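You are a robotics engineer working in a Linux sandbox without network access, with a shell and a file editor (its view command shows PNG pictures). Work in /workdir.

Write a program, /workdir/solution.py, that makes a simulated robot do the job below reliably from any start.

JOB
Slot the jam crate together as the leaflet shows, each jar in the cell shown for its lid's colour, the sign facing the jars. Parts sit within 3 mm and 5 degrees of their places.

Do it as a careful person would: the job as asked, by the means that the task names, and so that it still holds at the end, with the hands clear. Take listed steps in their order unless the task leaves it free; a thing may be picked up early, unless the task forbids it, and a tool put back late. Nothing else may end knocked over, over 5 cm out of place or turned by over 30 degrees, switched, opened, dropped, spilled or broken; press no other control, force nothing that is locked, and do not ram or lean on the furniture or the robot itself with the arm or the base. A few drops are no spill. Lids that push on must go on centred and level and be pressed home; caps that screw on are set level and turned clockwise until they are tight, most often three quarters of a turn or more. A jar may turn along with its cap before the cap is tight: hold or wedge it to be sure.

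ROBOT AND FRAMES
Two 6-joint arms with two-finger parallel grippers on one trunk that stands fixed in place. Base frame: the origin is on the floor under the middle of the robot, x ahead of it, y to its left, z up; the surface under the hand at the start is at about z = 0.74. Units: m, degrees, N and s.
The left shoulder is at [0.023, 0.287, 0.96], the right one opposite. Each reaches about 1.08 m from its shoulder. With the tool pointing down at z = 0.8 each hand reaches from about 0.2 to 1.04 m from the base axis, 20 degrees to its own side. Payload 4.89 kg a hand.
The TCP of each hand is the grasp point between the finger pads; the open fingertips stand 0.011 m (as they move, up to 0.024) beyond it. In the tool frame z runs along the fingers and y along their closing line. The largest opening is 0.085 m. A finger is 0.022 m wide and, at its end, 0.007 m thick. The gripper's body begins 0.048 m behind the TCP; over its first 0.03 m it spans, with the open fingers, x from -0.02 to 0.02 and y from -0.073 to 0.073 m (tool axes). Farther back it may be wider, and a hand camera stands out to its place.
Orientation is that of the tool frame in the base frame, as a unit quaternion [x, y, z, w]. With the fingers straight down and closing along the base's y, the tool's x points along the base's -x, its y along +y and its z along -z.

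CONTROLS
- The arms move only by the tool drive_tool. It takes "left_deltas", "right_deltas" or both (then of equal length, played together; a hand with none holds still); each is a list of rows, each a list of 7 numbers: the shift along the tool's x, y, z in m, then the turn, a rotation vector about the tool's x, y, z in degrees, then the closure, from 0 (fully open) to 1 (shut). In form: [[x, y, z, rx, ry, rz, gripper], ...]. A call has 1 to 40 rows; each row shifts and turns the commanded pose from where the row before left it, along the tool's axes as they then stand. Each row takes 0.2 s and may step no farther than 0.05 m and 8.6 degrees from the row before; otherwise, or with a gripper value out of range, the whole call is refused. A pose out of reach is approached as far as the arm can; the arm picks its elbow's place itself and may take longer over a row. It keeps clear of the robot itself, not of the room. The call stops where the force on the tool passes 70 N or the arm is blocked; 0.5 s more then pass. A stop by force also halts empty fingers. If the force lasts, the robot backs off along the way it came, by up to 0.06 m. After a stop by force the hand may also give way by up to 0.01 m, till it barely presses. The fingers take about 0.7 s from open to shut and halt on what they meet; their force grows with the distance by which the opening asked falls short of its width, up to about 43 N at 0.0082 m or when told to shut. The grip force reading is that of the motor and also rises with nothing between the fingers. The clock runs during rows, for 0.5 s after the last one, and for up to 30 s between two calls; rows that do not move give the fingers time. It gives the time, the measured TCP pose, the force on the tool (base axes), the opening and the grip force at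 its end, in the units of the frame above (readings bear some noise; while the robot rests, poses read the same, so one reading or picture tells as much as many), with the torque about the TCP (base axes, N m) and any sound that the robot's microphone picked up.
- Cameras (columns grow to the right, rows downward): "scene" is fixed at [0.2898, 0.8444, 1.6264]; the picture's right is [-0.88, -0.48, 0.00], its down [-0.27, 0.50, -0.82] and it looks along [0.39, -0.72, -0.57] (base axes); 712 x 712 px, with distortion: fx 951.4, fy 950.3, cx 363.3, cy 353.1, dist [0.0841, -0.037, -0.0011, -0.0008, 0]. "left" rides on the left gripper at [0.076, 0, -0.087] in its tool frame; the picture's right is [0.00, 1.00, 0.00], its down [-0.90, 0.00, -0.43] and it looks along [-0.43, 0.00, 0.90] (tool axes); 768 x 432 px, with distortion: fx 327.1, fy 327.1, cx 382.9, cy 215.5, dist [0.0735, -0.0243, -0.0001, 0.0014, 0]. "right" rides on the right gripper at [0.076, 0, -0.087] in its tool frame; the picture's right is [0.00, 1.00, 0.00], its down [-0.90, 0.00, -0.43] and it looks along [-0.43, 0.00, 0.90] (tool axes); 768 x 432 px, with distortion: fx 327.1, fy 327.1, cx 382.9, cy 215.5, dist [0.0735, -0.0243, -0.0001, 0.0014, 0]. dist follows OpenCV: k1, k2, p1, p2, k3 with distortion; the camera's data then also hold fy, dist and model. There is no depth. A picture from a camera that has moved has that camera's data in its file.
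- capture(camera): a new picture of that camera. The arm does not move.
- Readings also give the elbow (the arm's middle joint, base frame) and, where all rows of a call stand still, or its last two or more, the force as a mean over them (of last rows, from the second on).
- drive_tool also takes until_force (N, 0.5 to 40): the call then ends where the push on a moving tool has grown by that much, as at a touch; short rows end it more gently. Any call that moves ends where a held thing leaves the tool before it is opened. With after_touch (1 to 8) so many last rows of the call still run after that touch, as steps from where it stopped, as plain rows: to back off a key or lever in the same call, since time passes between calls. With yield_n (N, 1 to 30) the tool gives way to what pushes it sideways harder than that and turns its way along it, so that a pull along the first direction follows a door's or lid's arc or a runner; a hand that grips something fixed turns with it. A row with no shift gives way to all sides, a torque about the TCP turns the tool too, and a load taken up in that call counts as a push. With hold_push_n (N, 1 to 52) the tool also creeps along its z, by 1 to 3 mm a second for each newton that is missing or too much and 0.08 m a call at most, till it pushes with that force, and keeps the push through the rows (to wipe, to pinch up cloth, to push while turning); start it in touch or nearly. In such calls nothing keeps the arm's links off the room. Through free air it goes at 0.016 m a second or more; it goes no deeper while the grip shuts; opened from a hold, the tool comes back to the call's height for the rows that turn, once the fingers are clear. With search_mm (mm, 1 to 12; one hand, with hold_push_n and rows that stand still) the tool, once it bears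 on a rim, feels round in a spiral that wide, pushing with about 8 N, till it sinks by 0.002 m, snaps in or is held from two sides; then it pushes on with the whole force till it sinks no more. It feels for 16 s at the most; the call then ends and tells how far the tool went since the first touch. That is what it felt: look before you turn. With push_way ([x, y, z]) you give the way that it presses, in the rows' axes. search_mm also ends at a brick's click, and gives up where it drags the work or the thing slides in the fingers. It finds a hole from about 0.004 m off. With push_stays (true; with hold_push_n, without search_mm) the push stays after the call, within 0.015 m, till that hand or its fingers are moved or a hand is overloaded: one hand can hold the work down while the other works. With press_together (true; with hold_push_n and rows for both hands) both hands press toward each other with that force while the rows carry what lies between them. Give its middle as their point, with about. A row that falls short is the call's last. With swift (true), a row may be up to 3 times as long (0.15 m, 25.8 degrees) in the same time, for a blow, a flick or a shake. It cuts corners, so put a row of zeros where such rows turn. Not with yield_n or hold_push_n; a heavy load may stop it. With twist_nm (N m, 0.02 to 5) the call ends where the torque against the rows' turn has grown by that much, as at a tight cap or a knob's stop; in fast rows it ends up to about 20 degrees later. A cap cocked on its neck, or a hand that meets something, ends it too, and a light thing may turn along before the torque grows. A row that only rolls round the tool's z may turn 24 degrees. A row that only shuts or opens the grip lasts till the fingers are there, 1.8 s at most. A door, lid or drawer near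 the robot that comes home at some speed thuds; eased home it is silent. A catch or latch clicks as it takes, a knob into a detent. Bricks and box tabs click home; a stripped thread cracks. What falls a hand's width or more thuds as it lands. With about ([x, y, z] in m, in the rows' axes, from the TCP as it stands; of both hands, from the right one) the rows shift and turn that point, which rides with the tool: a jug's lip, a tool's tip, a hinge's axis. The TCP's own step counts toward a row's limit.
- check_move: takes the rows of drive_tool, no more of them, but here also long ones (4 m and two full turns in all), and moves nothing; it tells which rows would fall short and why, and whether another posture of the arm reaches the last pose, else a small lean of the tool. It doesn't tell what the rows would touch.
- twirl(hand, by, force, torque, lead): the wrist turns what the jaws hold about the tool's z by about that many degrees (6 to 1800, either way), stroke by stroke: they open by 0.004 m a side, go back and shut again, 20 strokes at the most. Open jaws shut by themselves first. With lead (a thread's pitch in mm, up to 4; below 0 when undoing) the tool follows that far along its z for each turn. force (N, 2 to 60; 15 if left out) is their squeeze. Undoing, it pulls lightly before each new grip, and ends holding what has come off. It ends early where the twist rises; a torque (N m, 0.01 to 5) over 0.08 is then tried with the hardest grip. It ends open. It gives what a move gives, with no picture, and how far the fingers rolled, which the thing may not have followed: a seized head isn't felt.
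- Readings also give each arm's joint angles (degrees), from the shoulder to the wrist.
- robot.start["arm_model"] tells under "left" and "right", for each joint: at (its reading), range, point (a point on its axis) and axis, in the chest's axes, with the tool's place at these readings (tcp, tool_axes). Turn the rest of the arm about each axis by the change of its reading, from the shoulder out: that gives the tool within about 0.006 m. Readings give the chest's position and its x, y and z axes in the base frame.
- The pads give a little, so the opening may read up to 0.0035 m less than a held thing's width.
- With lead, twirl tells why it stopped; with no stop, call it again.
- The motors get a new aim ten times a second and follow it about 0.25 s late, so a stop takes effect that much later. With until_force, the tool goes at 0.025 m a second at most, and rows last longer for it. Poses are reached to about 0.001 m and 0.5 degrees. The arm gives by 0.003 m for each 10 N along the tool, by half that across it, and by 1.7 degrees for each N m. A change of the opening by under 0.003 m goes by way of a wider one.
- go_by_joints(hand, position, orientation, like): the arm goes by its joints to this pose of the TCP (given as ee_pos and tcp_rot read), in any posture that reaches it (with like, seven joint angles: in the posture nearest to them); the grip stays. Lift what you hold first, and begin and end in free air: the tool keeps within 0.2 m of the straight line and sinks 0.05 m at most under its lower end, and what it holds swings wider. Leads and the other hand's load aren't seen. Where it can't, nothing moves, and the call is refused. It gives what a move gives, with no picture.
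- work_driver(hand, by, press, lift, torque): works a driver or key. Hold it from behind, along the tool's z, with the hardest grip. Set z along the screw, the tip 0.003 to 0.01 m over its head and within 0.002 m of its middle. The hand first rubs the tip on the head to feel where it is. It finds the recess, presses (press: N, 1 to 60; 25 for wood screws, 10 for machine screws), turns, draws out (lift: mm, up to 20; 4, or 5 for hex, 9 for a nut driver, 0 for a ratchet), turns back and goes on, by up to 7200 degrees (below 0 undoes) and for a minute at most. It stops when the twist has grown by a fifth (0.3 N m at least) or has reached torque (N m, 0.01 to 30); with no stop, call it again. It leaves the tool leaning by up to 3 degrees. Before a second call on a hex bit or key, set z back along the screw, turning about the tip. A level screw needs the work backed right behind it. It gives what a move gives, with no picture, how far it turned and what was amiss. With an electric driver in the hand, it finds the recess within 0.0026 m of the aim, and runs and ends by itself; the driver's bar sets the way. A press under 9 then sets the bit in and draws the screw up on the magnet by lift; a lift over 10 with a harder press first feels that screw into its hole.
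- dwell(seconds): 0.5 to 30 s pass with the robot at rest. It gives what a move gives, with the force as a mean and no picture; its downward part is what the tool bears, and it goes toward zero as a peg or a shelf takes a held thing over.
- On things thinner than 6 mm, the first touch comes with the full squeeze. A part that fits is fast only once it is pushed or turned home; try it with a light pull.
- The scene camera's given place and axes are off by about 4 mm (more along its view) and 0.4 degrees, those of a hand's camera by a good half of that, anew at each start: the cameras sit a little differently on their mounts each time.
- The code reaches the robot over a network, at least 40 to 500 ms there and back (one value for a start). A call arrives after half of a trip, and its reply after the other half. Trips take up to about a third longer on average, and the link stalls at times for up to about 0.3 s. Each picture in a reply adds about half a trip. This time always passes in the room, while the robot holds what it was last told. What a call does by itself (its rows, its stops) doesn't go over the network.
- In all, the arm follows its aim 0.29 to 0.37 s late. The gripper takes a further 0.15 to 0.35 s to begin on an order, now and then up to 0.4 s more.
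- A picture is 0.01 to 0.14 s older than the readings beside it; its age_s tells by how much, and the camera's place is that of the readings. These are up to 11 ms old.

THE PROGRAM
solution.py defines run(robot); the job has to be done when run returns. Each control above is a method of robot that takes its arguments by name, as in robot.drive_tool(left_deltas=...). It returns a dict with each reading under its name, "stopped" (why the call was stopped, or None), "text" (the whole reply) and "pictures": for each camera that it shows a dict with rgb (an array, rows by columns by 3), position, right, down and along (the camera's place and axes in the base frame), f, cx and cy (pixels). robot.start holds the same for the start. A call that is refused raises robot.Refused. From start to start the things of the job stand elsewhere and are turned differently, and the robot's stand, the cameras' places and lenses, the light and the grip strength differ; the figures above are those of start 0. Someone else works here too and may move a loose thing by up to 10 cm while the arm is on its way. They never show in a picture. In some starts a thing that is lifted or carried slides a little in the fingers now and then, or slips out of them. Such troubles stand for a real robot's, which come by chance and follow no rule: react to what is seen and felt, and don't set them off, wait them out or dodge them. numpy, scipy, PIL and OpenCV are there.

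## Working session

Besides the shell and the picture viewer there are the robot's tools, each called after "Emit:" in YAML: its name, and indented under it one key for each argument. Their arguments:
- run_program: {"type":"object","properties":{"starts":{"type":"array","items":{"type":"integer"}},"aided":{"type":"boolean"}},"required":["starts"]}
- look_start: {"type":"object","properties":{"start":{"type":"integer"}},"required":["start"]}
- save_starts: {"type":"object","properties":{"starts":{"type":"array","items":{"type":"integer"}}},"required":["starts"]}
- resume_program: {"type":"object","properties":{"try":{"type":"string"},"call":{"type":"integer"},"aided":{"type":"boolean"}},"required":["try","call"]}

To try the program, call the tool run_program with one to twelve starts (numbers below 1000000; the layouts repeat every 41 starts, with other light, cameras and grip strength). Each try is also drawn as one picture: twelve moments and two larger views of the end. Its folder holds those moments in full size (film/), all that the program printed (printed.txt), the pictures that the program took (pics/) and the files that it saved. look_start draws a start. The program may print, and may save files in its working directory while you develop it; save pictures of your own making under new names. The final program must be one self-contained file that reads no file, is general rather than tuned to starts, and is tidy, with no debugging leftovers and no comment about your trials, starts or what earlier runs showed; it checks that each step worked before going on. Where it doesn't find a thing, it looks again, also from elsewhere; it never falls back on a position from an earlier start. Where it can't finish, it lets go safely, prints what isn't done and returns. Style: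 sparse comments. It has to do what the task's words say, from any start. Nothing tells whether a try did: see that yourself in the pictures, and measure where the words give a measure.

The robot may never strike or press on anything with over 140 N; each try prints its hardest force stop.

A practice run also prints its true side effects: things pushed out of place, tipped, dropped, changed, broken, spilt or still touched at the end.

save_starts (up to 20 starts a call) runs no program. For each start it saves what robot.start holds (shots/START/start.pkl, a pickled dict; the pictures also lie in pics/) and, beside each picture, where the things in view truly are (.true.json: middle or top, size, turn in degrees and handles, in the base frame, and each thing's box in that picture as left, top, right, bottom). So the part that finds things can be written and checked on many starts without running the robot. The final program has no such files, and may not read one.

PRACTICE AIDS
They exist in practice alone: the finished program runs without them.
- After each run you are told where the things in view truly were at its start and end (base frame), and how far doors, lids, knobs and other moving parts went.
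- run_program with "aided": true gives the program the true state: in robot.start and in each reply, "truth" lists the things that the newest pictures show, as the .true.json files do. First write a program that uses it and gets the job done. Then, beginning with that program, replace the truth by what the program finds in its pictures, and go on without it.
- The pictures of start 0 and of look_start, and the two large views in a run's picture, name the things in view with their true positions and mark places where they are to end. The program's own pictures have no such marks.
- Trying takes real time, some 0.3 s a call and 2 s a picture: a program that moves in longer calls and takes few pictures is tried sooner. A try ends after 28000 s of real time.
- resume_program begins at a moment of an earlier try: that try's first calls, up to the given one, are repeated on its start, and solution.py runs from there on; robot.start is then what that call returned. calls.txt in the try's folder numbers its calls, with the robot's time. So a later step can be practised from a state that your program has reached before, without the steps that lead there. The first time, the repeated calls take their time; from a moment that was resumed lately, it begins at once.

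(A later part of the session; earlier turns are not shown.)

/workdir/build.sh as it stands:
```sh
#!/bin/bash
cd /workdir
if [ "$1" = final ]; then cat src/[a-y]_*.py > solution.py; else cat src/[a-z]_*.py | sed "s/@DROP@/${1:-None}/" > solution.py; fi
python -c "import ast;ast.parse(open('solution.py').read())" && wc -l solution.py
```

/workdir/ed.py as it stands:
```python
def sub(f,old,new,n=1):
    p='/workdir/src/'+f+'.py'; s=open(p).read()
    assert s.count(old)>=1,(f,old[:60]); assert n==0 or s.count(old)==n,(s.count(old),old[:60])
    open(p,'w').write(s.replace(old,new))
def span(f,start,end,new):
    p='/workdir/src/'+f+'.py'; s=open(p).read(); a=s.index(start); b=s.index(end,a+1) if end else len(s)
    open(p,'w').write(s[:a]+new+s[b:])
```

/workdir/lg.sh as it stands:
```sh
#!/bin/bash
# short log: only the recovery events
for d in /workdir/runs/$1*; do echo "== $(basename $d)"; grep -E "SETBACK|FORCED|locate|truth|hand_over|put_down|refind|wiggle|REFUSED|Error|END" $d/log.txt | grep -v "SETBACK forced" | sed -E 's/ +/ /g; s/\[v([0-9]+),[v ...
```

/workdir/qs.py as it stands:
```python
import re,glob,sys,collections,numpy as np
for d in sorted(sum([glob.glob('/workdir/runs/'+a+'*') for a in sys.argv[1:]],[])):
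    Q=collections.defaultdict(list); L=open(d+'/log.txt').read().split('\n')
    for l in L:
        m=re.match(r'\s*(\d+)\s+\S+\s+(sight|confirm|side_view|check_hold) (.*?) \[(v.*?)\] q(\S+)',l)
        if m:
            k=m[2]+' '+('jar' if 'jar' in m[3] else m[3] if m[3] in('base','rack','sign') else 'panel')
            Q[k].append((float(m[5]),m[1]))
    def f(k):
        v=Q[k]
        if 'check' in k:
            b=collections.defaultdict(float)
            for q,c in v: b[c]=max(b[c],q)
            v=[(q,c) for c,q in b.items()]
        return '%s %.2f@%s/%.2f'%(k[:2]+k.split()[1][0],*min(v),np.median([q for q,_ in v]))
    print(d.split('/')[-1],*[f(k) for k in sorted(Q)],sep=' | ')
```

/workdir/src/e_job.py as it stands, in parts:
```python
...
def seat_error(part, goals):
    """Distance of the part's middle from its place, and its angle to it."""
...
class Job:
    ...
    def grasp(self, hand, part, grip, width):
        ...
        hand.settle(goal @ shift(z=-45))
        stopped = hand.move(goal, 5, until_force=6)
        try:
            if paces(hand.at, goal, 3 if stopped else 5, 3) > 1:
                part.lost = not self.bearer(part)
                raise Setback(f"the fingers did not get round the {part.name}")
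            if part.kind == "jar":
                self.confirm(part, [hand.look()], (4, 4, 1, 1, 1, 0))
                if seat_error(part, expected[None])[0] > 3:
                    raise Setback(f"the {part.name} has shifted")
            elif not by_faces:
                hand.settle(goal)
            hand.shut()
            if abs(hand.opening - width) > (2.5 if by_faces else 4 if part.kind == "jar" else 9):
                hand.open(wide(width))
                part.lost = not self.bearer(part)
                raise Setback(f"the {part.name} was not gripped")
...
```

Emit:
run_program:
  starts: [72,73,74,75,76,77,78,79,81]

```text
start 72: the program ran to its end; ended at 739 s after 346 calls; force stops 0; side effects: none; picture: runs/016_start72/film.png
truly, at the start (base frame, m): jam crate base middle [0.828, -0.009, 0.746], turned -79.0 degrees; crate end middle [0.674, 0.3, 0.773], turned -90.0 degrees; short divider middle [0.746, 0.3, 0.773], turned -90.0 degrees; short divider middle [0.782, 0.3, 0.773], turned -90.0 degrees; crate end middle [0.71, 0.3, 0.773], turned -90.0 degrees; crate side middle [0.818, 0.3, 0.768], turned -90.0 degrees; long divider middle [0.89, 0.3, 0.768], turned -90.0 degrees; crate side middle [0.854, 0.3, 0.768], turned -90.0 degrees; crate sign middle [0.926, 0.3, 0.817], turned -90.0 degrees; strawberry taster jar middle [0.934, -0.361, 0.778], turned 2.0 degrees; apricot taster jar middle [1.01, -0.26, 0.778], turned -29.0 degrees; lemon curd taster jar middle [0.854, -0.502, 0.778], turned -178.0 degrees; gooseberry taster jar middle [0.855, -0.355, 0.786], turned 10.0 degrees; bilberry taster jar middle [0.623, -0.022, 0.778], turned 128.0 degrees; damson taster jar middle [0.661, -0.341, 0.778],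 turned -131.0 degrees; crate panel stand middle [0.8, 0.3, 0.753], turned -90.0 degrees
truly, at the end (base frame, m): jam crate base middle [0.827, 0.001, 0.746], turned -79.0 degrees; crate end middle [0.797, 0.096, 0.766], turned -169.0 degrees; short divider middle [0.822, -0.034, 0.766], turned -169.0 degrees; short divider middle [0.81, 0.031, 0.766], turned -169.0 degrees; crate end middle [0.834, -0.099, 0.766], turned -169.0 degrees; crate side middle [0.751, -0.014, 0.772], turned -79.0 degrees; long divider middle [0.816, -0.001, 0.772], turned -79.0 degrees; crate side middle [0.88, 0.012, 0.772], turned 101.0 degrees; crate sign middle [0.908, 0.016, 0.81], turned -79.0 degrees; strawberry taster jar middle [0.771, 0.057, 0.79], turned 28.0 degrees; apricot taster jar middle [0.784, -0.007, 0.79], turned -3.0 degrees; lemon curd taster jar middle [0.797, -0.073, 0.79], turned -152.0 degrees; gooseberry taster jar middle [0.836, 0.07, 0.79], turned 36.0 degrees; bilberry taster jar middle [0.849, 0.005, 0.79], turned 124.0 degrees; damson taster jar middle [0.86, -0.061, 0.79], turned -106.0 degrees; orange t-shirt middle [0.721, 0.561, 0.751], its own corners (two of the hem, then the upper outer ends) [[0.84, 0.585, 0.753], [0.838, 0.519, 0.749], [0.752, 0.491, 0.749], [0.753, 0.634, 0.751]], the middle of its top edge [0.846, 0.564, 0.748], 27% lying open
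The crate is assembled and filled, and its sign is up.
t 738.8 pics 111 setbacks 1

start 73: the program ran to its end; ended at 988 s after 398 calls; force stops 0; side effects: none; picture: runs/016_start73/film.png
truly, at the start (base frame, m): jam crate base middle [0.824, 0.072, 0.746], turned -93.0 degrees; crate end middle [0.674, 0.35, 0.773], turned -90.0 degrees; short divider middle [0.746, 0.35, 0.773], turned -90.0 degrees; short divider middle [0.782, 0.35, 0.773], turned -90.0 degrees; crate end middle [0.71, 0.35, 0.773], turned -90.0 degrees; crate side middle [0.818, 0.35, 0.768], turned -90.0 degrees; long divider middle [0.89, 0.35, 0.768], turned -90.0 degrees; crate side middle [0.854, 0.35, 0.768], turned -90.0 degrees; crate sign middle [0.926, 0.35, 0.817], turned -90.0 degrees; strawberry taster jar middle [0.938, -0.304, 0.778], turned 140.0 degrees; apricot taster jar middle [0.877, -0.435, 0.778], turned -175.0 degrees; lemon curd taster jar middle [0.835, -0.121, 0.786], turned -21.0 degrees; gooseberry taster jar middle [0.696, -0.336, 0.783], turned -76.0 degrees; bilberry taster jar middle [0.725, -0.248, 0.786], turned 22.0 degrees; damson taster jar middle [0.644, -0.072, 0.778], turned -144.0 degrees; crate panel stand middle [0.8, 0.35, 0.753], turned -90.0 degrees
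truly, at the end (base frame, m): jam crate base middle [0.824, 0.07, 0.746], turned -93.0 degrees; crate end middle [0.819, 0.17, 0.766], turned 177.0 degrees; short divider middle [0.811, 0.038, 0.766], turned 177.0 degrees; short divider middle [0.815, 0.104, 0.766], turned 177.0 degrees; crate end middle [0.808, -0.028, 0.766], turned 177.0 degrees; crate side middle [0.747, 0.074, 0.772], turned -93.0 degrees; long divider middle [0.813, 0.07, 0.772], turned -93.0 degrees; crate side middle [0.879, 0.067, 0.772], turned -93.0 degrees; crate sign middle [0.907, 0.066, 0.81], turned -93.0 degrees; strawberry taster jar middle [0.785, 0.138, 0.79], turned 163.0 degrees; apricot taster jar middle [0.782, 0.072, 0.79], turned -134.0 degrees; lemon curd taster jar middle [0.776, 0.007, 0.79], turned -9.0 degrees; gooseberry taster jar middle [0.85, 0.135, 0.79], turned -125.0 degrees; bilberry taster jar middle [0.846, 0.069, 0.79], turned 39.0 degrees; damson taster jar middle [0.842, 0.005, 0.79], turned -132.0 degrees; orange t-shirt middle [0.721, 0.611, 0.751], its own corners (two of the hem, then the upper outer ends) [[0.84, 0.635, 0.753], [0.838, 0.569, 0.749], [0.752, 0.541, 0.749], [0.753, 0.684, 0.751]], the middle of its top edge [0.846, 0.614, 0.748], 27% lying open
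The crate is assembled and filled, and its sign is up.
t 987.9 pics 125 setbacks 1

start 74: the program ran to its end; ended at 819 s after 341 calls; force stops 0; side effects: none; picture: runs/016_start74/film.png
truly, at the start (base frame, m): jam crate base middle [0.832, 0.093, 0.746], turned -89.0 degrees; crate end middle [0.674, 0.4, 0.773], turned -90.0 degrees; short divider middle [0.746, 0.4, 0.773], turned -90.0 degrees; short divider middle [0.782, 0.4, 0.773], turned -90.0 degrees; crate end middle [0.71, 0.4, 0.773], turned -90.0 degrees; crate side middle [0.818, 0.4, 0.768], turned -90.0 degrees; long divider middle [0.89, 0.4, 0.768], turned -90.0 degrees; crate side middle [0.854, 0.4, 0.768], turned -90.0 degrees; crate sign middle [0.926, 0.4, 0.817], turned -90.0 degrees; strawberry taster jar middle [0.911, -0.382, 0.778], turned 163.0 degrees; apricot taster jar middle [0.613, 0.106, 0.778], turned 50.0 degrees; lemon curd taster jar middle [0.749, -0.198, 0.786], turned 125.0 degrees; gooseberry taster jar middle [0.661, -0.042, 0.778], turned 74.0 degrees; bilberry taster jar middle [0.773, -0.091, 0.786], turned -6.0 degrees; damson taster jar middle [0.94, -0.237, 0.778], turned 57.0 degrees; crate panel stand middle [0.8, 0.4, 0.753], turned -90.0 degrees
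truly, at the end (base frame, m): jam crate base middle [0.831, 0.093, 0.746], turned -89.0 degrees; crate end middle [0.819, 0.192, 0.766], turned -180.0 degrees; short divider middle [0.82, 0.06, 0.766], turned -180.0 degrees; short divider middle [0.819, 0.126, 0.766], turned -180.0 degrees; crate end middle [0.821, -0.006, 0.766], turned -180.0 degrees; crate side middle [0.754, 0.093, 0.772], turned -89.0 degrees; long divider middle [0.82, 0.093, 0.772], turned -89.0 degrees; crate side middle [0.886, 0.093, 0.772], turned -89.0 degrees; crate sign middle [0.914, 0.094, 0.81], turned -89.0 degrees; strawberry taster jar middle [0.786, 0.159, 0.79], turned -167.0 degrees; apricot taster jar middle [0.788, 0.093, 0.79], turned 50.0 degrees; lemon curd taster jar middle [0.788, 0.027, 0.79], turned 155.0 degrees; gooseberry taster jar middle [0.851, 0.16, 0.79], turned 91.0 degrees; bilberry taster jar middle [0.853, 0.094, 0.79], turned 10.0 degrees; damson taster jar middle [0.853, 0.028, 0.79], turned 72.0 degrees
The crate is assembled and filled, and its sign is up.
t 818.7 pics 110 setbacks 0

start 75: the program ran to its end; ended at 782 s after 348 calls; force stops 0; side effects: none; picture: runs/016_start75/film.png
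truly, at the start (base frame, m): jam crate base middle [0.738, 0.108, 0.746], turned 48.0 degrees; crate end middle [0.674, 0.4, 0.773], turned -90.0 degrees; short divider middle [0.746, 0.4, 0.773], turned -90.0 degrees; short divider middle [0.782, 0.4, 0.773], turned -90.0 degrees; crate end middle [0.71, 0.4, 0.773], turned -90.0 degrees; crate side middle [0.818, 0.4, 0.768], turned -90.0 degrees; long divider middle [0.89, 0.4, 0.768], turned -90.0 degrees; crate side middle [0.854, 0.4, 0.768], turned -90.0 degrees; crate sign middle [0.926, 0.4, 0.817], turned -90.0 degrees; strawberry taster jar middle [0.849, -0.138, 0.786], turned 28.0 degrees; apricot taster jar middle [0.762, -0.16, 0.786], turned -97.0 degrees; lemon curd taster jar middle [0.662, -0.277, 0.778], turned -118.0 degrees; gooseberry taster jar middle [0.951, -0.401, 0.778], turned 36.0 degrees; bilberry taster jar middle [0.664, -0.113, 0.778], turned -13.0 degrees; damson taster jar middle [1.06, -0.18, 0.778], turned 87.0 degrees; crate panel stand middle [0.8, 0.4, 0.753], turned -90.0 degrees
truly, at the end (base frame, m): jam crate base middle [0.739, 0.108, 0.746], turned 48.0 degrees; crate end middle [0.682, 0.027, 0.766], turned 138.0 degrees; short divider middle [0.77, 0.125, 0.766], turned 138.0 degrees; short divider middle [0.726, 0.076, 0.766], turned 138.0 degrees; crate end middle [0.814, 0.174, 0.766], turned 138.0 degrees; crate side middle [0.797, 0.057, 0.772], turned -132.0 degrees; long divider middle [0.748, 0.101, 0.772], turned -132.0 degrees; crate side middle [0.699, 0.145, 0.772], turned -132.0 degrees; crate sign middle [0.677, 0.164, 0.81], turned 48.0 degrees; strawberry taster jar middle [0.729, 0.029, 0.79], turned 46.0 degrees; apricot taster jar middle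 [0.771, 0.08, 0.79], turned -78.0 degrees; lemon curd taster jar middle [0.816, 0.128, 0.79], turned -144.0 degrees; gooseberry taster jar middle [0.681, 0.073, 0.79], turned 68.0 degrees; bilberry taster jar middle [0.723, 0.122, 0.79], turned 5.0 degrees; damson taster jar middle [0.767, 0.172, 0.79], turned 105.0 degrees
The crate is assembled and filled, and its sign is up.
t 782.0 pics 111 setbacks 0

start 76: the program ran to its end; ended at 823 s after 374 calls; force stops 0; side effects: none; picture: runs/016_start76/film.png
truly, at the start (base frame, m): jam crate base middle [0.829, 0.123, 0.746], turned -10.0 degrees; crate end middle [0.725, 0.383, 0.773], turned -88.0 degrees; short divider middle [0.797, 0.386, 0.773], turned -88.0 degrees; short divider middle [0.833, 0.387, 0.773], turned -88.0 degrees; crate end middle [0.761, 0.385, 0.773], turned -88.0 degrees; crate side middle [0.869, 0.388, 0.768], turned -88.0 degrees; long divider middle [0.941, 0.391, 0.768], turned -88.0 degrees; crate side middle [0.905, 0.39, 0.768], turned -88.0 degrees; crate sign middle [0.977, 0.392, 0.817], turned -88.0 degrees; strawberry taster jar middle [0.953, -0.404, 0.778], turned -174.0 degrees; apricot taster jar middle [0.791, -0.127, 0.786], turned -69.0 degrees; lemon curd taster jar middle [0.961, -0.271, 0.783], turned -171.0 degrees; gooseberry taster jar middle [0.699, -0.252, 0.778], turned -79.0 degrees; bilberry taster jar middle [0.809, -0.246, 0.786], turned 97.0 degrees; damson taster jar middle [0.94, -0.059, 0.786], turned -120.0 degrees; crate panel stand middle [0.851, 0.388, 0.753], turned -88.0 degrees
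truly, at the end (base frame, m): jam crate base middle [0.81, 0.114, 0.746], turned -10.0 degrees; crate end middle [0.711, 0.119, 0.766], turned -100.0 degrees; short divider middle [0.841, 0.097, 0.766], turned -100.0 degrees; short divider middle [0.776, 0.108, 0.766], turned -100.0 degrees; crate end middle [0.906, 0.086, 0.766], turned -100.0 degrees; crate side middle [0.798, 0.037, 0.772], turned 170.0 degrees; long divider middle [0.809, 0.102, 0.772], turned 170.0 degrees; crate side middle [0.82, 0.167, 0.772], turned 171.0 degrees; crate sign middle [0.825, 0.195, 0.81], turned -9.0 degrees; strawberry taster jar middle [0.738, 0.081, 0.79], turned -140.0 degrees; apricot taster jar middle [0.803, 0.07, 0.79], turned -63.0 degrees; lemon curd taster jar middle [0.869, 0.06, 0.79], turned -151.0 degrees; gooseberry taster jar middle [0.749, 0.146, 0.79], turned -61.0 degrees; bilberry taster jar middle [0.816, 0.136, 0.79], turned 57.0 degrees; damson taster jar middle [0.879, 0.123, 0.79], turned -100.0 degrees
The crate is assembled and filled, and its sign is up.
t 822.5 pics 120 setbacks 1

start 77: the program ran to its end; ended at 877 s after 405 calls; force stops 0; side effects: none; picture: runs/016_start77/film.png
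truly, at the start (base frame, m): jam crate base middle [0.785, 0.012, 0.746], turned 3.0 degrees; crate end middle [0.724, 0.3, 0.773], turned -90.0 degrees; short divider middle [0.796, 0.3, 0.773], turned -90.0 degrees; short divider middle [0.832, 0.3, 0.773], turned -90.0 degrees; crate end middle [0.76, 0.3, 0.773], turned -90.0 degrees; crate side middle [0.868, 0.3, 0.768], turned -90.0 degrees; long divider middle [0.94, 0.3, 0.768], turned -90.0 degrees; crate side middle [0.904, 0.3, 0.768], turned -90.0 degrees; crate sign middle [0.976, 0.3, 0.817], turned -90.0 degrees; strawberry taster jar middle [0.989, -0.344, 0.778], turned 17.0 degrees; apricot taster jar middle [0.688, -0.38, 0.778], turned 33.0 degrees; lemon curd taster jar middle [0.993, -0.48, 0.778], turned 168.0 degrees; gooseberry taster jar middle [0.699, -0.159, 0.778], turned 88.0 degrees; bilberry taster jar middle [0.901, -0.268, 0.786], turned 77.0 degrees; damson taster jar middle [0.679, -0.238, 0.778], turned -117.0 degrees; crate panel stand middle [0.85, 0.3, 0.753], turned -90.0 degrees
truly, at the end (base frame, m): jam crate base middle [0.785, 0.012, 0.746], turned 3.0 degrees; crate end middle [0.687, -0.004, 0.766], turned -87.0 degrees; short divider middle [0.819, 0.003, 0.766], turned -87.0 degrees; short divider middle [0.753, -0.001, 0.766], turned -87.0 degrees; crate end middle [0.885, 0.006, 0.766], turned 93.0 degrees; crate side middle [0.789, -0.065, 0.772], turned -177.0 degrees; long divider middle [0.786, 0.001, 0.772], turned -177.0 degrees; crate side middle [0.783, 0.067, 0.772], turned -177.0 degrees; crate sign middle [0.781, 0.095, 0.81], turned 3.0 degrees; strawberry taster jar middle [0.722, -0.035, 0.79], turned 34.0 degrees; apricot taster jar middle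 [0.789, -0.032, 0.79], turned 66.0 degrees; lemon curd taster jar middle [0.853, -0.029, 0.79], turned -159.0 degrees; gooseberry taster jar middle [0.719, 0.031, 0.79], turned 106.0 degrees; bilberry taster jar middle [0.785, 0.034, 0.79], turned 95.0 degrees; damson taster jar middle [0.85, 0.037, 0.79], turned -100.0 degrees
The crate is assembled and filled, and its sign is up.
t 876.6 pics 126 setbacks 1

start 78: the program ran to its end; ended at 783 s after 365 calls; force stops 0; side effects: none; picture: runs/016_start78/film.png
truly, at the start (base frame, m): jam crate base middle [0.808, -0.094, 0.746], turned -95.0 degrees; crate end middle [0.674, 0.2, 0.773], turned -90.0 degrees; short divider middle [0.746, 0.2, 0.773], turned -90.0 degrees; short divider middle [0.782, 0.2, 0.773], turned -90.0 degrees; crate end middle [0.71, 0.2, 0.773], turned -90.0 degrees; crate side middle [0.818, 0.2, 0.768], turned -90.0 degrees; long divider middle [0.89, 0.2, 0.768], turned -90.0 degrees; crate side middle [0.854, 0.2, 0.768], turned -90.0 degrees; crate sign middle [0.926, 0.2, 0.817], turned -90.0 degrees; strawberry taster jar middle [0.864, -0.534, 0.784], turned -37.0 degrees; apricot taster jar middle [0.663, -0.401, 0.778], turned -31.0 degrees; lemon curd taster jar middle [0.916, -0.284, 0.782], turned 81.0 degrees; gooseberry taster jar middle [1.087, -0.475, 0.778], turned 157.0 degrees; bilberry taster jar middle [0.765, -0.427, 0.786], turned 66.0 degrees; damson taster jar middle [0.64, -0.116, 0.778], turned 117.0 degrees; taster jar board middle [0.805, -0.39, 0.744], turned -90.0 degrees
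truly, at the end (base frame, m): jam crate base middle [0.76, -0.073, 0.746], turned -95.0 degrees; crate end middle [0.756, 0.027, 0.766], turned -5.0 degrees; short divider middle [0.745, -0.105, 0.766], turned -5.0 degrees; short divider middle [0.751, -0.039, 0.766], turned -5.0 degrees; crate end middle [0.74, -0.171, 0.766], turned -5.0 degrees; crate side middle [0.683, -0.067, 0.772], turned -95.0 degrees; long divider middle [0.748, -0.072, 0.772], turned -95.0 degrees; crate side middle [0.814, -0.077, 0.772], turned -95.0 degrees; crate sign middle [0.842, -0.08, 0.81], turned -95.0 degrees; strawberry taster jar middle [0.721, -0.003, 0.79], turned 3.0 degrees; apricot taster jar middle [0.716, -0.07, 0.79], turned -6.0 degrees; lemon curd taster jar middle [0.711, -0.135, 0.79], turned 91.0 degrees; gooseberry taster jar middle [0.787, -0.009, 0.79], turned -164.0 degrees; bilberry taster jar middle [0.782, -0.074, 0.79], turned 90.0 degrees; damson taster jar middle [0.776, -0.14, 0.79], turned 112.0 degrees; orange t-shirt middle [0.72, 0.461, 0.751], its own corners (two of the hem, then the upper outer ends) [[0.84, 0.485, 0.753], [0.838, 0.42, 0.749], [0.752, 0.391, 0.749], [0.753, 0.534, 0.751]], the middle of its top edge [0.845, 0.464, 0.748], 27% lying open
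The crate is assembled and filled, and its sign is up.
t 782.6 pics 116 setbacks 2

start 79: the program ran to its end; ended at 836 s after 380 calls; force stops 0; side effects: none; picture: runs/016_start79/film.png
truly, at the start (base frame, m): jam crate base middle [0.765, 0.062, 0.746], turned 179.0 degrees; crate end middle [0.674, 0.3, 0.773], turned -90.0 degrees; short divider middle [0.746, 0.3, 0.773], turned -90.0 degrees; short divider middle [0.782, 0.3, 0.773], turned -90.0 degrees; crate end middle [0.71, 0.3, 0.773], turned -90.0 degrees; crate side middle [0.818, 0.3, 0.768], turned -90.0 degrees; long divider middle [0.89, 0.3, 0.768], turned -90.0 degrees; crate side middle [0.854, 0.3, 0.768], turned -90.0 degrees; crate sign middle [0.926, 0.3, 0.817], turned -90.0 degrees; strawberry taster jar middle [0.693, -0.387, 0.786], turned -94.0 degrees; apricot taster jar middle [0.609, -0.089, 0.778], turned 25.0 degrees; lemon curd taster jar middle [1.03, -0.443, 0.778], turned 15.0 degrees; gooseberry taster jar middle [0.937, -0.263, 0.778], turned -34.0 degrees; bilberry taster jar middle [0.837, -0.266, 0.786], turned 24.0 degrees; damson taster jar middle [0.703, -0.205, 0.783], turned -83.0 degrees; crate panel stand middle [0.8, 0.3, 0.753], turned -90.0 degrees
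truly, at the end (base frame, m): jam crate base middle [0.765, 0.062, 0.746], turned 179.0 degrees; crate end middle [0.667, 0.075, 0.766], turned -91.0 degrees; short divider middle [0.799, 0.073, 0.766], turned -91.0 degrees; short divider middle [0.733, 0.074, 0.766], turned -91.0 degrees; crate end middle [0.865, 0.071, 0.766], turned -91.0 degrees; crate side middle [0.767, 0.139, 0.772], turned 179.0 degrees; long divider middle [0.766, 0.073, 0.772], turned 179.0 degrees; crate side middle [0.764, 0.007, 0.772], turned 179.0 degrees; crate sign middle [0.764, -0.02, 0.81], turned 179.0 degrees; strawberry taster jar middle [0.833, 0.105, 0.79], turned -139.0 degrees; apricot taster jar middle [0.767, 0.107, 0.79], turned 39.0 degrees; lemon curd taster jar middle [0.699, 0.107, 0.79], turned 59.0 degrees; gooseberry taster jar middle [0.831, 0.04, 0.79], turned -3.0 degrees; bilberry taster jar middle [0.765, 0.041, 0.79], turned 54.0 degrees; damson taster jar middle [0.7, 0.041, 0.79], turned -69.0 degrees; orange t-shirt middle [0.721, 0.561, 0.751], its own corners (two of the hem, then the upper outer ends) [[0.84, 0.585, 0.753], [0.838, 0.519, 0.749], [0.752, 0.491, 0.749], [0.753, 0.634, 0.751]], the middle of its top edge [0.846, 0.564, 0.748], 27% lying open
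The crate is assembled and filled, and its sign is up.
t 835.5 pics 123 setbacks 2

start 81: the program ran to its end; ended at 890 s after 355 calls; force stops 0; side effects: none; picture: runs/016_start81/film.png
truly, at the start (base frame, m): jam crate base middle [0.772, 0.068, 0.746], turned 100.0 degrees; crate end middle [0.724, 0.35, 0.773], turned -90.0 degrees; short divider middle [0.796, 0.35, 0.773], turned -90.0 degrees; short divider middle [0.832, 0.35, 0.773], turned -90.0 degrees; crate end middle [0.76, 0.35, 0.773], turned -90.0 degrees; crate side middle [0.868, 0.35, 0.768], turned -90.0 degrees; long divider middle [0.94, 0.35, 0.768], turned -90.0 degrees; crate side middle [0.904, 0.35, 0.768], turned -90.0 degrees; crate sign middle [0.976, 0.35, 0.817], turned -90.0 degrees; strawberry taster jar middle [0.937, -0.338, 0.786], turned -117.0 degrees; apricot taster jar middle [0.689, -0.311, 0.778], turned 180.0 degrees; lemon curd taster jar middle [1.064, -0.239, 0.778], turned -53.0 degrees; gooseberry taster jar middle [0.821, -0.132, 0.786], turned -9.0 degrees; bilberry taster jar middle [0.714, -0.115, 0.778], turned 19.0 degrees; damson taster jar middle [0.943, 0.1, 0.778], turned -24.0 degrees; crate panel stand middle [0.85, 0.35, 0.753], turned -90.0 degrees
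truly, at the end (base frame, m): jam crate base middle [0.772, 0.068, 0.746], turned 100.0 degrees; crate end middle [0.766, 0.168, 0.766], turned -170.0 degrees; short divider middle [0.79, 0.038, 0.766], turned -170.0 degrees; short divider middle [0.778, 0.103, 0.766], turned -170.0 degrees; crate end middle [0.801, -0.027, 0.766], turned -170.0 degrees; crate side middle [0.849, 0.082, 0.772], turned -79.0 degrees; long divider middle [0.784, 0.07, 0.772], turned -80.0 degrees; crate side middle [0.719, 0.058, 0.772], turned -80.0 degrees; crate sign middle [0.691, 0.053, 0.81], turned 100.0 degrees; strawberry taster jar middle [0.828, 0.011, 0.79], turned -91.0 degrees; apricot taster jar middle [0.816, 0.076, 0.79], turned -155.0 degrees; lemon curd taster jar middle [0.805, 0.142, 0.79], turned -25.0 degrees; gooseberry taster jar middle [0.764, 0.0, 0.79], turned 1.0 degrees; bilberry taster jar middle [0.752, 0.065, 0.79], turned 30.0 degrees; damson taster jar middle [0.74, 0.13, 0.79], turned -12.0 degrees
The crate is assembled and filled, and its sign is up.
t 890.1 pics 114 setbacks 2
```

```bash
cd /workdir; ./lg.sh 016; python qs.py 016 | cut -c1-130; rm -rf dev/src_016; cp -r src dev/src_016
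```

```text
== 016_start72
 1  174 385.6 wiggle left hand [ 0.2 -1. 0. ]
 1  264 566.2 SETBACK the red jar leans another way
 1  346 738.8 END cpu 97 pics 111
== 016_start73
 2  51 179.7 wiggle left hand [-0.1 -1. 0. ]
 1  241 611.3 SETBACK the blue jar slipped out
 1  254 637.7 locate blue jar v80.. True q0.66 [ 723.5 -190.9 785.5] tilt 0.6 pitch 0.6 head 0
 1  398 987.9 END cpu 145 pics 125
== 016_start74
 1  341 818.7 END cpu 103 pics 110
== 016_start75
 1  348 782.0 END cpu 105 pics 111
== 016_start76
 1  263 572.9 SETBACK the green jar is not where it was
 1  276 594.4 locate green jar v87.. True q0.64 [ 688.1 -192.5 777.9] tilt 0.3 pitch 0.2 head 0
 1  374 822.5 END cpu 121 pics 120
== 016_start77
 1  131 313.6 SETBACK the sign slipped out
 1  144 337.7 locate sign v45.. True q0.74 [726.7 288.8 769.3] tilt 89.8 pitch 0.1 head -92
 1  153 370.0 hand_over left hand rack A(2, 4, 4)
 1  405 876.6 END cpu 117 pics 126
== 016_start78
 1  250 552.9 SETBACK the blue jar leans another way
 1  282 608.0 SETBACK the red jar leans another way
 1  365 782.6 END cpu 101 pics 116
== 016_start79
 1  221 479.2 SETBACK the green jar is not where it was
 1  234 509.1 locate green jar v76.. True q0.63 [ 988.3 -330.9 778.3] tilt 0.8 pitch 0.8 head -0
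 1  328 710.0 SETBACK the sign is not where it was
 1  342 739.7 locate sign v106.. True q0.66 [675.1 299.7 817.2] tilt 3.0 pitch 0.0 head -90
 1  380 835.5 END cpu 126 pics 123
== 016_start81
 2  221 576.5 SETBACK the purple jar has shifted
 1  355 890.1 END cpu 101 pics 114
016_start72 | chj 0.60@226/0.66 | chp 0.67@69/0.72 | chs 0.57@131/0.67 | cop 0.70@79/0.79 | cos 0.72@311/0.78 | sib 0.53@72/0.69 |
016_start73 | chj 0.52@227/0.61 | chp 0.64@93/0.70 | chs 0.57@134/0.64 | cop 0.63@216/0.73 | cos 0.70@363/0.73 | sib 0.45@73/0.63 
016_start74 | chj 0.57@223/0.66 | chp 0.65@113/0.69 | chs 0.56@130/0.66 | cop 0.69@98/0.78 | cos 0.73@306/0.79 | sib 0.55@71/0.67 
016_start75 | chj 0.43@254/0.64 | chp 0.69@49/0.74 | chs 0.63@130/0.68 | cop 0.65@213/0.77 | cos 0.67@312/0.77 | sib 0.61@151/0.69
016_start76 | chj 0.44@225/0.59 | chp 0.64@150/0.68 | chs 0.66@132/0.67 | cop 0.73@58/0.78 | cos 0.69@339/0.79 | sib 0.61@349/0.65
016_start77 | chj 0.59@286/0.64 | chp 0.65@231/0.76 | chs 0.72@168/0.76 | cop 0.71@275/0.79 | cos 0.59@160/0.74 | sib 0.59@208/0.6
016_start78 | chj 0.51@242/0.60 | chp 0.60@110/0.64 | chs 0.66@147/0.68 | cop 0.69@73/0.78 | cos 0.72@349/0.77 | sib 0.55@186/0.62
016_start79 | chj 0.51@320/0.65 | chp 0.68@71/0.72 | chs 0.59@130/0.70 | cop 0.67@213/0.76 | cos 0.33@328/0.70 | sib 0.57@357/0.71
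016_start81 | chj 0.52@281/0.61 | chp 0.63@72/0.68 | chs 0.70@131/0.73 | cop 0.69@57/0.78 | cos 0.75@354/0.77 | sib 0.41@72/0.58 |
```

```bash
cd /workdir; awk '$1>=213 && $1<=280' runs/016_start81/log.txt | grep -A14 -m1 "grasp right hand purple" | cut -c1-170; grep -B6 -A8 "has shifted" runs/016_start81/log.txt | cut -c1-170 | tail -18; awk '$1>=66 && $1<=78' runs/016_start81/log.txt | cut -c1-170;  awk '$1>=324 && $1<=329' runs/016_start79/log.txt | cut -c1-170; grep "confirm sign" runs/016_start79/log.txt | cut -c1-170
```

```text
 214  560.3  grasp right hand purple jar <[-11.2  -6.4   4.7] [-37.7 140.8  11.9]> 44.00
 217  568.9      fit_jar purple jar [v74] q0.59 [ 2.4 -0.7 -1.1] [ 0.2  0.6 -0. ] @ [943.7 100.2 816.2] tilt 1.0
 219  573.7      drive right 9 {'until_force': 6} [931.4  93.  821.2] F [-0.4, 0.2, -0.5] w 0.0623 
 220  573.7      fit_jar purple jar [v75] q0.55 [ 3.1  2.2 -0.4] [-0.3  1.2 -0. ] @ [946.9 102.4 815.9] tilt 0.4
 221  576.5   SETBACK the purple jar has shifted
 221  576.5  grasp right hand purple jar <[-11.2  -6.4   4.7] [-37.7 140.8  11.9]> 44.00
 223  578.0      fit_jar purple jar [v76] q0.57 [-3.2 -2.1  0.2] [ 0.3 -1.   0. ] @ [943.7 100.3 816.2] tilt 0.7
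 225  583.0      drive right 9 {'until_force': 6} [932.2  94.5 820.7] F [-1.1, -0.3, 0.9] w 0.0623 
 226  583.0      fit_jar purple jar [v77] q0.54 [ 3.1  2.  -0.3] [-0.3  1.   0. ] @ [946.8 102.3 815.9] tilt 0.5
 226  583.0      fit_jar purple jar [v77] q0.55 [ 0. -0. -0.] [ 0.  0. -0.] @ [946.9 102.3 815.9] tilt 0.5
 227  586.1   SETBACK the purple jar has shifted
 227  586.1  grasp right hand purple jar <[-11.2  -6.4   4.7] [-37.7 140.8  11.9]> 44.00
 229  587.7      fit_jar purple jar [v78] q0.57 [-3.5 -2.2  0.3] [ 0.2 -0.9 -0. ] @ [943.3 100.2 816.3] tilt 0.6
 231  592.6      drive right 9 {'until_force': 6} [931.7  94.4 821. ] F [-0.8, 0.2, 0.3] w 0.0623 
 232  592.6      fit_jar purple jar [v79] q0.55 [2.2 1.4 0. ] [-0.6  1.   0. ] @ [945.6 101.5 816.3] tilt 0.9
 217  568.9      fit_jar purple jar [v74] q0.59 [ 2.4 -0.7 -1.1] [ 0.2  0.6 -0. ] @ [943.7 100.2 816.2] tilt 1.0
 219  573.7      drive right 9 {'until_force': 6} [931.4  93.  821.2] F [-0.4, 0.2, -0.5] w 0.0623 
 220  573.7      fit_jar purple jar [v75] q0.55 [ 3.1  2.2 -0.4] [-0.3  1.2 -0. ] @ [946.9 102.4 815.9] tilt 0.4
 221  576.5   SETBACK the purple jar has shifted
 221  576.5  grasp right hand purple jar <[-11.2  -6.4   4.7] [-37.7 140.8  11.9]> 44.00
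 223  578.0      fit_jar purple jar [v76] q0.57 [-3.2 -2.1  0.2] [ 0.3 -1.   0. ] @ [943.7 100.3 816.2] tilt 0.7
 225  583.0      drive right 9 {'until_force': 6} [932.2  94.5 820.7] F [-1.1, -0.3, 0.9] w 0.0623 
 226  583.0      fit_jar purple jar [v77] q0.54 [ 3.1  2.  -0.3] [-0.3  1.   0. ] @ [946.8 102.3 815.9] tilt 0.5
 226  583.0      fit_jar purple jar [v77] q0.55 [ 0. -0. -0.] [ 0.  0. -0.] @ [946.9 102.3 815.9] tilt 0.5
 227  586.1   SETBACK the purple jar has shifted
 227  586.1  grasp right hand purple jar <[-11.2  -6.4   4.7] [-37.7 140.8  11.9]> 44.00
 229  587.7      fit_jar purple jar [v78] q0.57 [-3.5 -2.2  0.3] [ 0.2 -0.9 -0. ] @ [943.3 100.2 816.3] tilt 0.6
 231  592.6      drive right 9 {'until_force': 6} [931.7  94.4 821. ] F [-0.8, 0.2, 0.3] w 0.0623 
 232  592.6      fit_jar purple jar [v79] q0.55 [2.2 1.4 0. ] [-0.6  1.   0. ] @ [945.6 101.5 816.3] tilt 0.9
 233  595.9  lift right hand 8
 234  597.6      drive right 3 {'until_force': 8} [931.9  94.  832.2] F [0.1, 0.1, -2.3] w 0.0436 
 234  597.6  place right hand base <[66. 33. 76.] [ -0.  -0. -90.]>
 236  601.9      sight base [v80] q0.75 [ 1.1 -1.2  0. ] [ 0.   0.  -0.2] @ [784.3  71.1 752. ] tilt 0.0
  68  226.8      sight base [v24] q0.83 [-0.1  2.1  0. ] [0.  0.  0.1] @ [782.5  69.7 752. ] tilt 0.0
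  68  226.8      measure base [v24] q0.85 [-0. -0.  0.] [ 0.  0. -0.] @ [782.5  69.7 752. ] tilt 0.0
  69  226.8      side_view base [v25] q0.55 [ 0.6 -0.5 -0. ] [ 0.   0.  -0.3] @ [782.9  70.4 752. ] tilt 0.0
  69  226.8      check_hold end [v24,v25] q0.68 [-0.5  0.3  0.3] [-0.   0.1  0.6] @ [805.4 -38.7 835.9] tilt 0.0
  69  226.8      check_hold end [v24,v25] q0.68 [-0.4  0.3  0.3] [-0.   0.1  0.6] @ [805.4 -38.7 835.9] tilt 0.0
  70  230.7      drive left 6 {'until_force': 5} [802.5 -39.8 798.1] F [-0.5, 0.2, -0.5] w 0.0062 
  71  230.7      sight base [v26] q0.77 [ 0.1 -0.2  0. ] [0. 0. 0.] @ [782.6  69.8 752. ] tilt 0.0
  71  230.7      measure base [v26] q0.78 [0. 0. 0.] [ 0.  0. -0.] @ [782.6  69.8 752. ] tilt 0.0
  72  230.7      side_view base [v27] q0.41 [-1.6 -1.   1.4] [ 0.   0.  -0.3] @ [783.9  68.5 753.4] tilt 0.0
  72  230.7      check_hold end [v26,v27] q0.63 [0.2 0.1 0.3] [ 0.   0.  -0.1] @ [803.6 -40.  809.2] tilt 0.1
  72  230.7      check_hold end [v26,v27] q0.63 [0.2 0.1 0.2] [-0.  -0.  -0.1] @ [803.6 -40.  809.1] tilt 0.0
  74  237.4      drive left 13 {'until_force': 5} [799.6 -27.1 781.5] F [-0.2, 0.8, 0.7] w 0.0062 stopped in row 13 (left hand): the force on the tool changed by as muc
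  75  239.8      drive left 8 {'until_force': 12} [800.2 -27.4 781.5] F [-0.1, 0.0, 1.3] w 0.0062 stopped in row 7 (left hand): the force on the tool changed by as much
  75  239.8  release left hand base <[801.3 -27.4 792. ] [  -0.    -0.  -169.1]>
  78  243.6      sight base [v28] q0.75 [-0.2  0.4  0. ] [ 0.  0. -0.] @ [782.3  69.6 752. ] tilt 0.0
 325  701.9      sight base [v104] q0.70 [ 0.2 -0.1  0. ] [ 0.  0. -0.] @ [767.2  74.1 752. ] tilt 0.0
 325  701.9      fit_jar yellow jar [v104] q0.65 [-1.9  0.7  0. ] [-0.1  0.  -0. ] @ [699.6 106.7 828. ] tilt 0.1
 325  701.9 bring sign base A(1, 4, 4)
 325  701.9  grasp left hand sign <[  0.   0. -11.] [180.   0.   0.]> 6.00
 328  710.0      sight rack [v105] q0.59 [-1.5 -0.5  0. ] [0.  0.  0.1] @ [797.7 300.6 748. ] tilt 0.0
 328  710.0      confirm sign [v105] q0.33 [-0.  0.  0.] [ 0.   0.  -0.1] @ [671.7 299.5 886. ] tilt 0.0
 328  710.0   SETBACK the sign is not where it was
 328  710.0  search sign
 124  283.4      confirm sign [v44] q0.69 [ 0.1 -0.   0. ] [0. 0. 0.] @ [925.6 299.7 886. ] tilt 0.0
 137  306.8      confirm sign [v47] q0.66 [-0.2  4.2  0. ] [-0.  -0.  -0.2] @ [677.7 299.9 886. ] tilt 0.0
 328  710.0      confirm sign [v105] q0.33 [-0.  0.  0.] [ 0.   0.  -0.1] @ [671.7 299.5 886. ] tilt 0.0
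 345  758.8      confirm sign [v111] q0.77 [ 0.4 -0.1  0. ] [-0.   0.   0.1] @ [678.6 299.3 886.2] tilt 3.0
 364  791.3      confirm sign [v116,v117] q0.84 [ 0.4 -0.1  0.1] [-0.1  0.2  0. ] @ [763.3 -20.2 879.1] tilt 0.3
 379  828.7     confirm sign [v118,v119,v120,v121,v122] q0.71 [-0.  -0.3  0.4] [-0.   0.1  0.1] @ [764.1 -20.  879.4] tilt 0.1
```

```bash
cd /workdir; cat > e4.py <<'EOF'
from ed import *
sub('e_job','if seat_error(part, expected[None])[0] > 3:','if seat_error(part, expected[None])[0] > 5.5:')
EOF
python e4.py; ./build.sh "(0.2,0.4,11)"
```

```text
1871 solution.py
```

Emit:
run_program:
  starts: [18,29,1,5]
  aided: true

```text
start 18: the program ran to its end; ended at 1595 s after 591 calls; force stops 0; side effects: none; picture: runs/017_start18/film.png
truly, at the start (base frame, m): jam crate base middle [0.834, -0.078, 0.746], turned -91.0 degrees; crate end middle [0.674, 0.199, 0.773], turned -93.0 degrees; short divider middle [0.745, 0.195, 0.773], turned -93.0 degrees; short divider middle [0.781, 0.193, 0.773], turned -93.0 degrees; crate end middle [0.709, 0.197, 0.773], turned -93.0 degrees; crate side middle [0.817, 0.191, 0.768], turned -93.0 degrees; long divider middle [0.889, 0.187, 0.768], turned -93.0 degrees; crate side middle [0.853, 0.189, 0.768], turned -93.0 degrees; crate sign middle [0.925, 0.185, 0.817], turned -93.0 degrees; strawberry taster jar middle [0.884, -0.568, 0.778], turned 69.0 degrees; apricot taster jar middle [0.975, -0.35, 0.778], turned 13.0 degrees; lemon curd taster jar middle [0.781, -0.459, 0.786], turned -96.0 degrees; gooseberry taster jar middle [0.685, -0.474, 0.778], turned 105.0 degrees; bilberry taster jar middle [0.863, -0.417, 0.786], turned -63.0 degrees; damson taster jar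 middle [0.635, -0.199, 0.778], turned 51.0 degrees; crate panel stand middle [0.799, 0.192, 0.753], turned -93.0 degrees
truly, at the end (base frame, m): jam crate base middle [0.767, -0.077, 0.746], turned -90.0 degrees; crate end middle [0.755, 0.022, 0.766], turned 0.0 degrees; short divider middle [0.755, -0.11, 0.766], turned 0.0 degrees; short divider middle [0.755, -0.044, 0.766], turned 0.0 degrees; crate end middle [0.755, -0.176, 0.766], turned 180.0 degrees; crate side middle [0.689, -0.076, 0.772], turned -90.0 degrees; long divider middle [0.755, -0.077, 0.772], turned -90.0 degrees; crate side middle [0.821, -0.077, 0.772], turned -90.0 degrees; crate sign middle [0.849, -0.077, 0.81], turned -90.0 degrees; strawberry taster jar middle [0.722, -0.01, 0.79], turned 112.0 degrees; apricot taster jar middle [0.723, -0.076, 0.79], turned 28.0 degrees; lemon curd taster jar middle [0.723, -0.142, 0.79], turned -65.0 degrees; gooseberry taster jar middle [0.788, -0.01, 0.79], turned 132.0 degrees; bilberry taster jar middle [0.788, -0.076, 0.79], turned -33.0 degrees; damson taster jar middle [0.789, -0.143, 0.79], turned 46.0 degrees; orange t-shirt middle [0.72, 0.461, 0.751], its own corners (two of the hem, then the upper outer ends) [[0.84, 0.485, 0.753], [0.838, 0.42, 0.749], [0.752, 0.391, 0.749], [0.753, 0.534, 0.751]], the middle of its top edge [0.845, 0.464, 0.748], 27% lying open
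The crate is assembled and filled, and its sign is up.
t 1594.4 pics 176 setbacks 9

start 29: the program ran to its end; ended at 896 s after 392 calls; force stops 0; side effects: none; picture: runs/017_start29/film.png
truly, at the start (base frame, m): jam crate base middle [0.683, 0.075, 0.746], turned 84.0 degrees; crate end middle [0.674, 0.378, 0.773], turned -93.0 degrees; short divider middle [0.746, 0.374, 0.773], turned -93.0 degrees; short divider middle [0.782, 0.372, 0.773], turned -93.0 degrees; crate end middle [0.71, 0.376, 0.773], turned -93.0 degrees; crate side middle [0.818, 0.37, 0.768], turned -93.0 degrees; long divider middle [0.889, 0.367, 0.768], turned -93.0 degrees; crate side middle [0.853, 0.369, 0.768], turned -93.0 degrees; crate sign middle [0.925, 0.365, 0.817], turned -93.0 degrees; strawberry taster jar middle [0.682, -0.145, 0.778], turned 106.0 degrees; apricot taster jar middle [0.874, 0.149, 0.778], turned 124.0 degrees; lemon curd taster jar middle [0.633, -0.354, 0.778], turned -63.0 degrees; gooseberry taster jar middle [0.968, -0.433, 0.778], turned -46.0 degrees; bilberry taster jar middle [0.735, -0.38, 0.783], turned 111.0 degrees; damson taster jar middle [0.935, 0.049, 0.778], turned 173.0 degrees; taster jar board middle [0.798, -0.236, 0.744], turned -93.0 degrees
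truly, at the end (base frame, m): jam crate base middle [0.683, 0.074, 0.746], turned 84.0 degrees; crate end middle [0.705, 0.171, 0.766], turned 174.0 degrees; short divider middle [0.69, 0.04, 0.766], turned 174.0 degrees; short divider middle [0.697, 0.106, 0.766], turned 174.0 degrees; crate end middle [0.683, -0.025, 0.766], turned 174.0 degrees; crate side middle [0.759, 0.065, 0.772], turned -96.0 degrees; long divider middle [0.694, 0.073, 0.772], turned -96.0 degrees; crate side middle [0.628, 0.08, 0.772], turned -96.0 degrees; crate sign middle [0.601, 0.083, 0.81], turned 84.0 degrees; strawberry taster jar middle [0.719, 0.004, 0.79], turned 114.0 degrees; apricot taster jar middle [0.726, 0.069, 0.79], turned 118.0 degrees; lemon curd taster jar middle [0.735, 0.136, 0.79], turned -24.0 degrees; gooseberry taster jar middle [0.654, 0.012, 0.79], turned -7.0 degrees; bilberry taster jar middle [0.661, 0.076, 0.79], turned 148.0 degrees; damson taster jar middle [0.668, 0.142, 0.79], turned -179.0 degrees; orange t-shirt middle [0.721, 0.611, 0.751], its own corners (two of the hem, then the upper outer ends) [[0.84, 0.635, 0.753], [0.838, 0.569, 0.749], [0.752, 0.541, 0.749], [0.753, 0.684, 0.751]], the middle of its top edge [0.846, 0.614, 0.748], 27% lying open
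The crate is assembled and filled, and its sign is up.
t 895.8 pics 122 setbacks 2

start 1: the program ran to its end; ended at 1086 s after 381 calls; force stops 0; side effects: none; picture: runs/017_start1/film.png
truly, at the start (base frame, m): jam crate base middle [0.849, 0.079, 0.746], turned -91.0 degrees; crate end middle [0.675, 0.385, 0.773], turned -87.0 degrees; short divider middle [0.747, 0.389, 0.773], turned -87.0 degrees; short divider middle [0.783, 0.391, 0.773], turned -87.0 degrees; crate end middle [0.711, 0.387, 0.773], turned -87.0 degrees; crate side middle [0.819, 0.393, 0.768], turned -87.0 degrees; long divider middle [0.891, 0.397, 0.768], turned -87.0 degrees; crate side middle [0.855, 0.395, 0.768], turned -87.0 degrees; crate sign middle [0.927, 0.399, 0.817], turned -87.0 degrees; strawberry taster jar middle [1.076, -0.301, 0.778], turned -147.0 degrees; apricot taster jar middle [0.726, -0.126, 0.786], turned 131.0 degrees; lemon curd taster jar middle [0.984, -0.391, 0.778], turned 16.0 degrees; gooseberry taster jar middle [0.868, -0.182, 0.786], turned 64.0 degrees; bilberry taster jar middle [0.654, 0.016, 0.778], turned -129.0 degrees; damson taster jar middle [0.866, -0.393, 0.778], turned 19.0 degrees; crate panel stand middle [0.801, 0.392, 0.753], turned -87.0 degrees
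truly, at the end (base frame, m): jam crate base middle [0.832, 0.079, 0.746], turned -90.0 degrees; crate end middle [0.821, 0.178, 0.766], turned -180.0 degrees; short divider middle [0.821, 0.046, 0.766], turned -180.0 degrees; short divider middle [0.821, 0.112, 0.766], turned -180.0 degrees; crate end middle [0.822, -0.02, 0.766], turned -180.0 degrees; crate side middle [0.755, 0.078, 0.772], turned -90.0 degrees; long divider middle [0.821, 0.079, 0.772], turned -90.0 degrees; crate side middle [0.888, 0.079, 0.772], turned -90.0 degrees; crate sign middle [0.673, 0.385, 0.817], turned -87.0 degrees; strawberry taster jar middle [1.076, -0.301, 0.778], turned -147.0 degrees; apricot taster jar middle [0.726, -0.126, 0.786], turned 131.0 degrees; lemon curd taster jar middle [0.984, -0.391, 0.778], turned 16.0 degrees; gooseberry taster jar middle [0.868, -0.182, 0.786], turned 64.0 degrees; bilberry taster jar middle [0.654, 0.016, 0.778], turned -129.0 degrees; damson taster jar middle [0.866, -0.393, 0.778], turned 19.0 degrees
Stopped: the side could not be put in place: the side cannot be gripped.
Not in place: side, sign, red jar, orange jar, yellow jar, green jar, blue jar, purple jar
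t 1086.5 pics 135 setbacks 3

start 5: the program ran to its end; ended at 850 s after 369 calls; force stops 0; side effects: none; picture: runs/017_start5/film.png
truly, at the start (base frame, m): jam crate base middle [0.825, 0.013, 0.746], turned 74.0 degrees; crate end middle [0.674, 0.3, 0.773], turned -90.0 degrees; short divider middle [0.746, 0.3, 0.773], turned -90.0 degrees; short divider middle [0.782, 0.3, 0.773], turned -90.0 degrees; crate end middle [0.71, 0.3, 0.773], turned -90.0 degrees; crate side middle [0.818, 0.3, 0.768], turned -90.0 degrees; long divider middle [0.89, 0.3, 0.768], turned -90.0 degrees; crate side middle [0.854, 0.3, 0.768], turned -90.0 degrees; crate sign middle [0.926, 0.3, 0.817], turned -90.0 degrees; strawberry taster jar middle [0.797, -0.294, 0.786], turned 121.0 degrees; apricot taster jar middle [0.633, -0.148, 0.778], turned -21.0 degrees; lemon curd taster jar middle [0.788, -0.421, 0.786], turned -120.0 degrees; gooseberry taster jar middle [0.654, -0.277, 0.778], turned 133.0 degrees; bilberry taster jar middle [0.695, -0.493, 0.778], turned 34.0 degrees; damson taster jar middle [0.902, -0.358, 0.786], turned -5.0 degrees; crate panel stand middle [0.8, 0.3, 0.753], turned -90.0 degrees
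truly, at the end (base frame, m): jam crate base middle [0.798, 0.013, 0.746], turned 75.0 degrees; crate end middle [0.836, 0.105, 0.766], turned 165.0 degrees; short divider middle [0.801, -0.022, 0.766], turned 165.0 degrees; short divider middle [0.818, 0.042, 0.766], turned 165.0 degrees; crate end middle [0.784, -0.086, 0.766], turned 165.0 degrees; crate side middle [0.873, -0.008, 0.772], turned -105.0 degrees; long divider middle [0.809, 0.01, 0.772], turned -105.0 degrees; crate side middle [0.746, 0.027, 0.772], turned -105.0 degrees; crate sign middle [0.719, 0.035, 0.81], turned 75.0 degrees; strawberry taster jar middle [0.825, -0.063, 0.79], turned 136.0 degrees; apricot taster jar middle [0.843, 0.0, 0.79], turned -22.0 degrees; lemon curd taster jar middle [0.858, 0.063, 0.79], turned 180.0 degrees; gooseberry taster jar middle [0.761, -0.044, 0.79], turned 148.0 degrees; bilberry taster jar middle [0.779, 0.02, 0.79], turned 78.0 degrees; damson taster jar middle [0.794, 0.083, 0.79], turned 25.0 degrees; orange t-shirt middle [0.721, 0.561, 0.751], its own corners (two of the hem, then the upper outer ends) [[0.84, 0.585, 0.753], [0.838, 0.519, 0.749], [0.752, 0.491, 0.749], [0.753, 0.634, 0.751]], the middle of its top edge [0.846, 0.564, 0.748], 27% lying open
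The crate is assembled and filled, and its sign is up.
t 849.5 pics 117 setbacks 1
```

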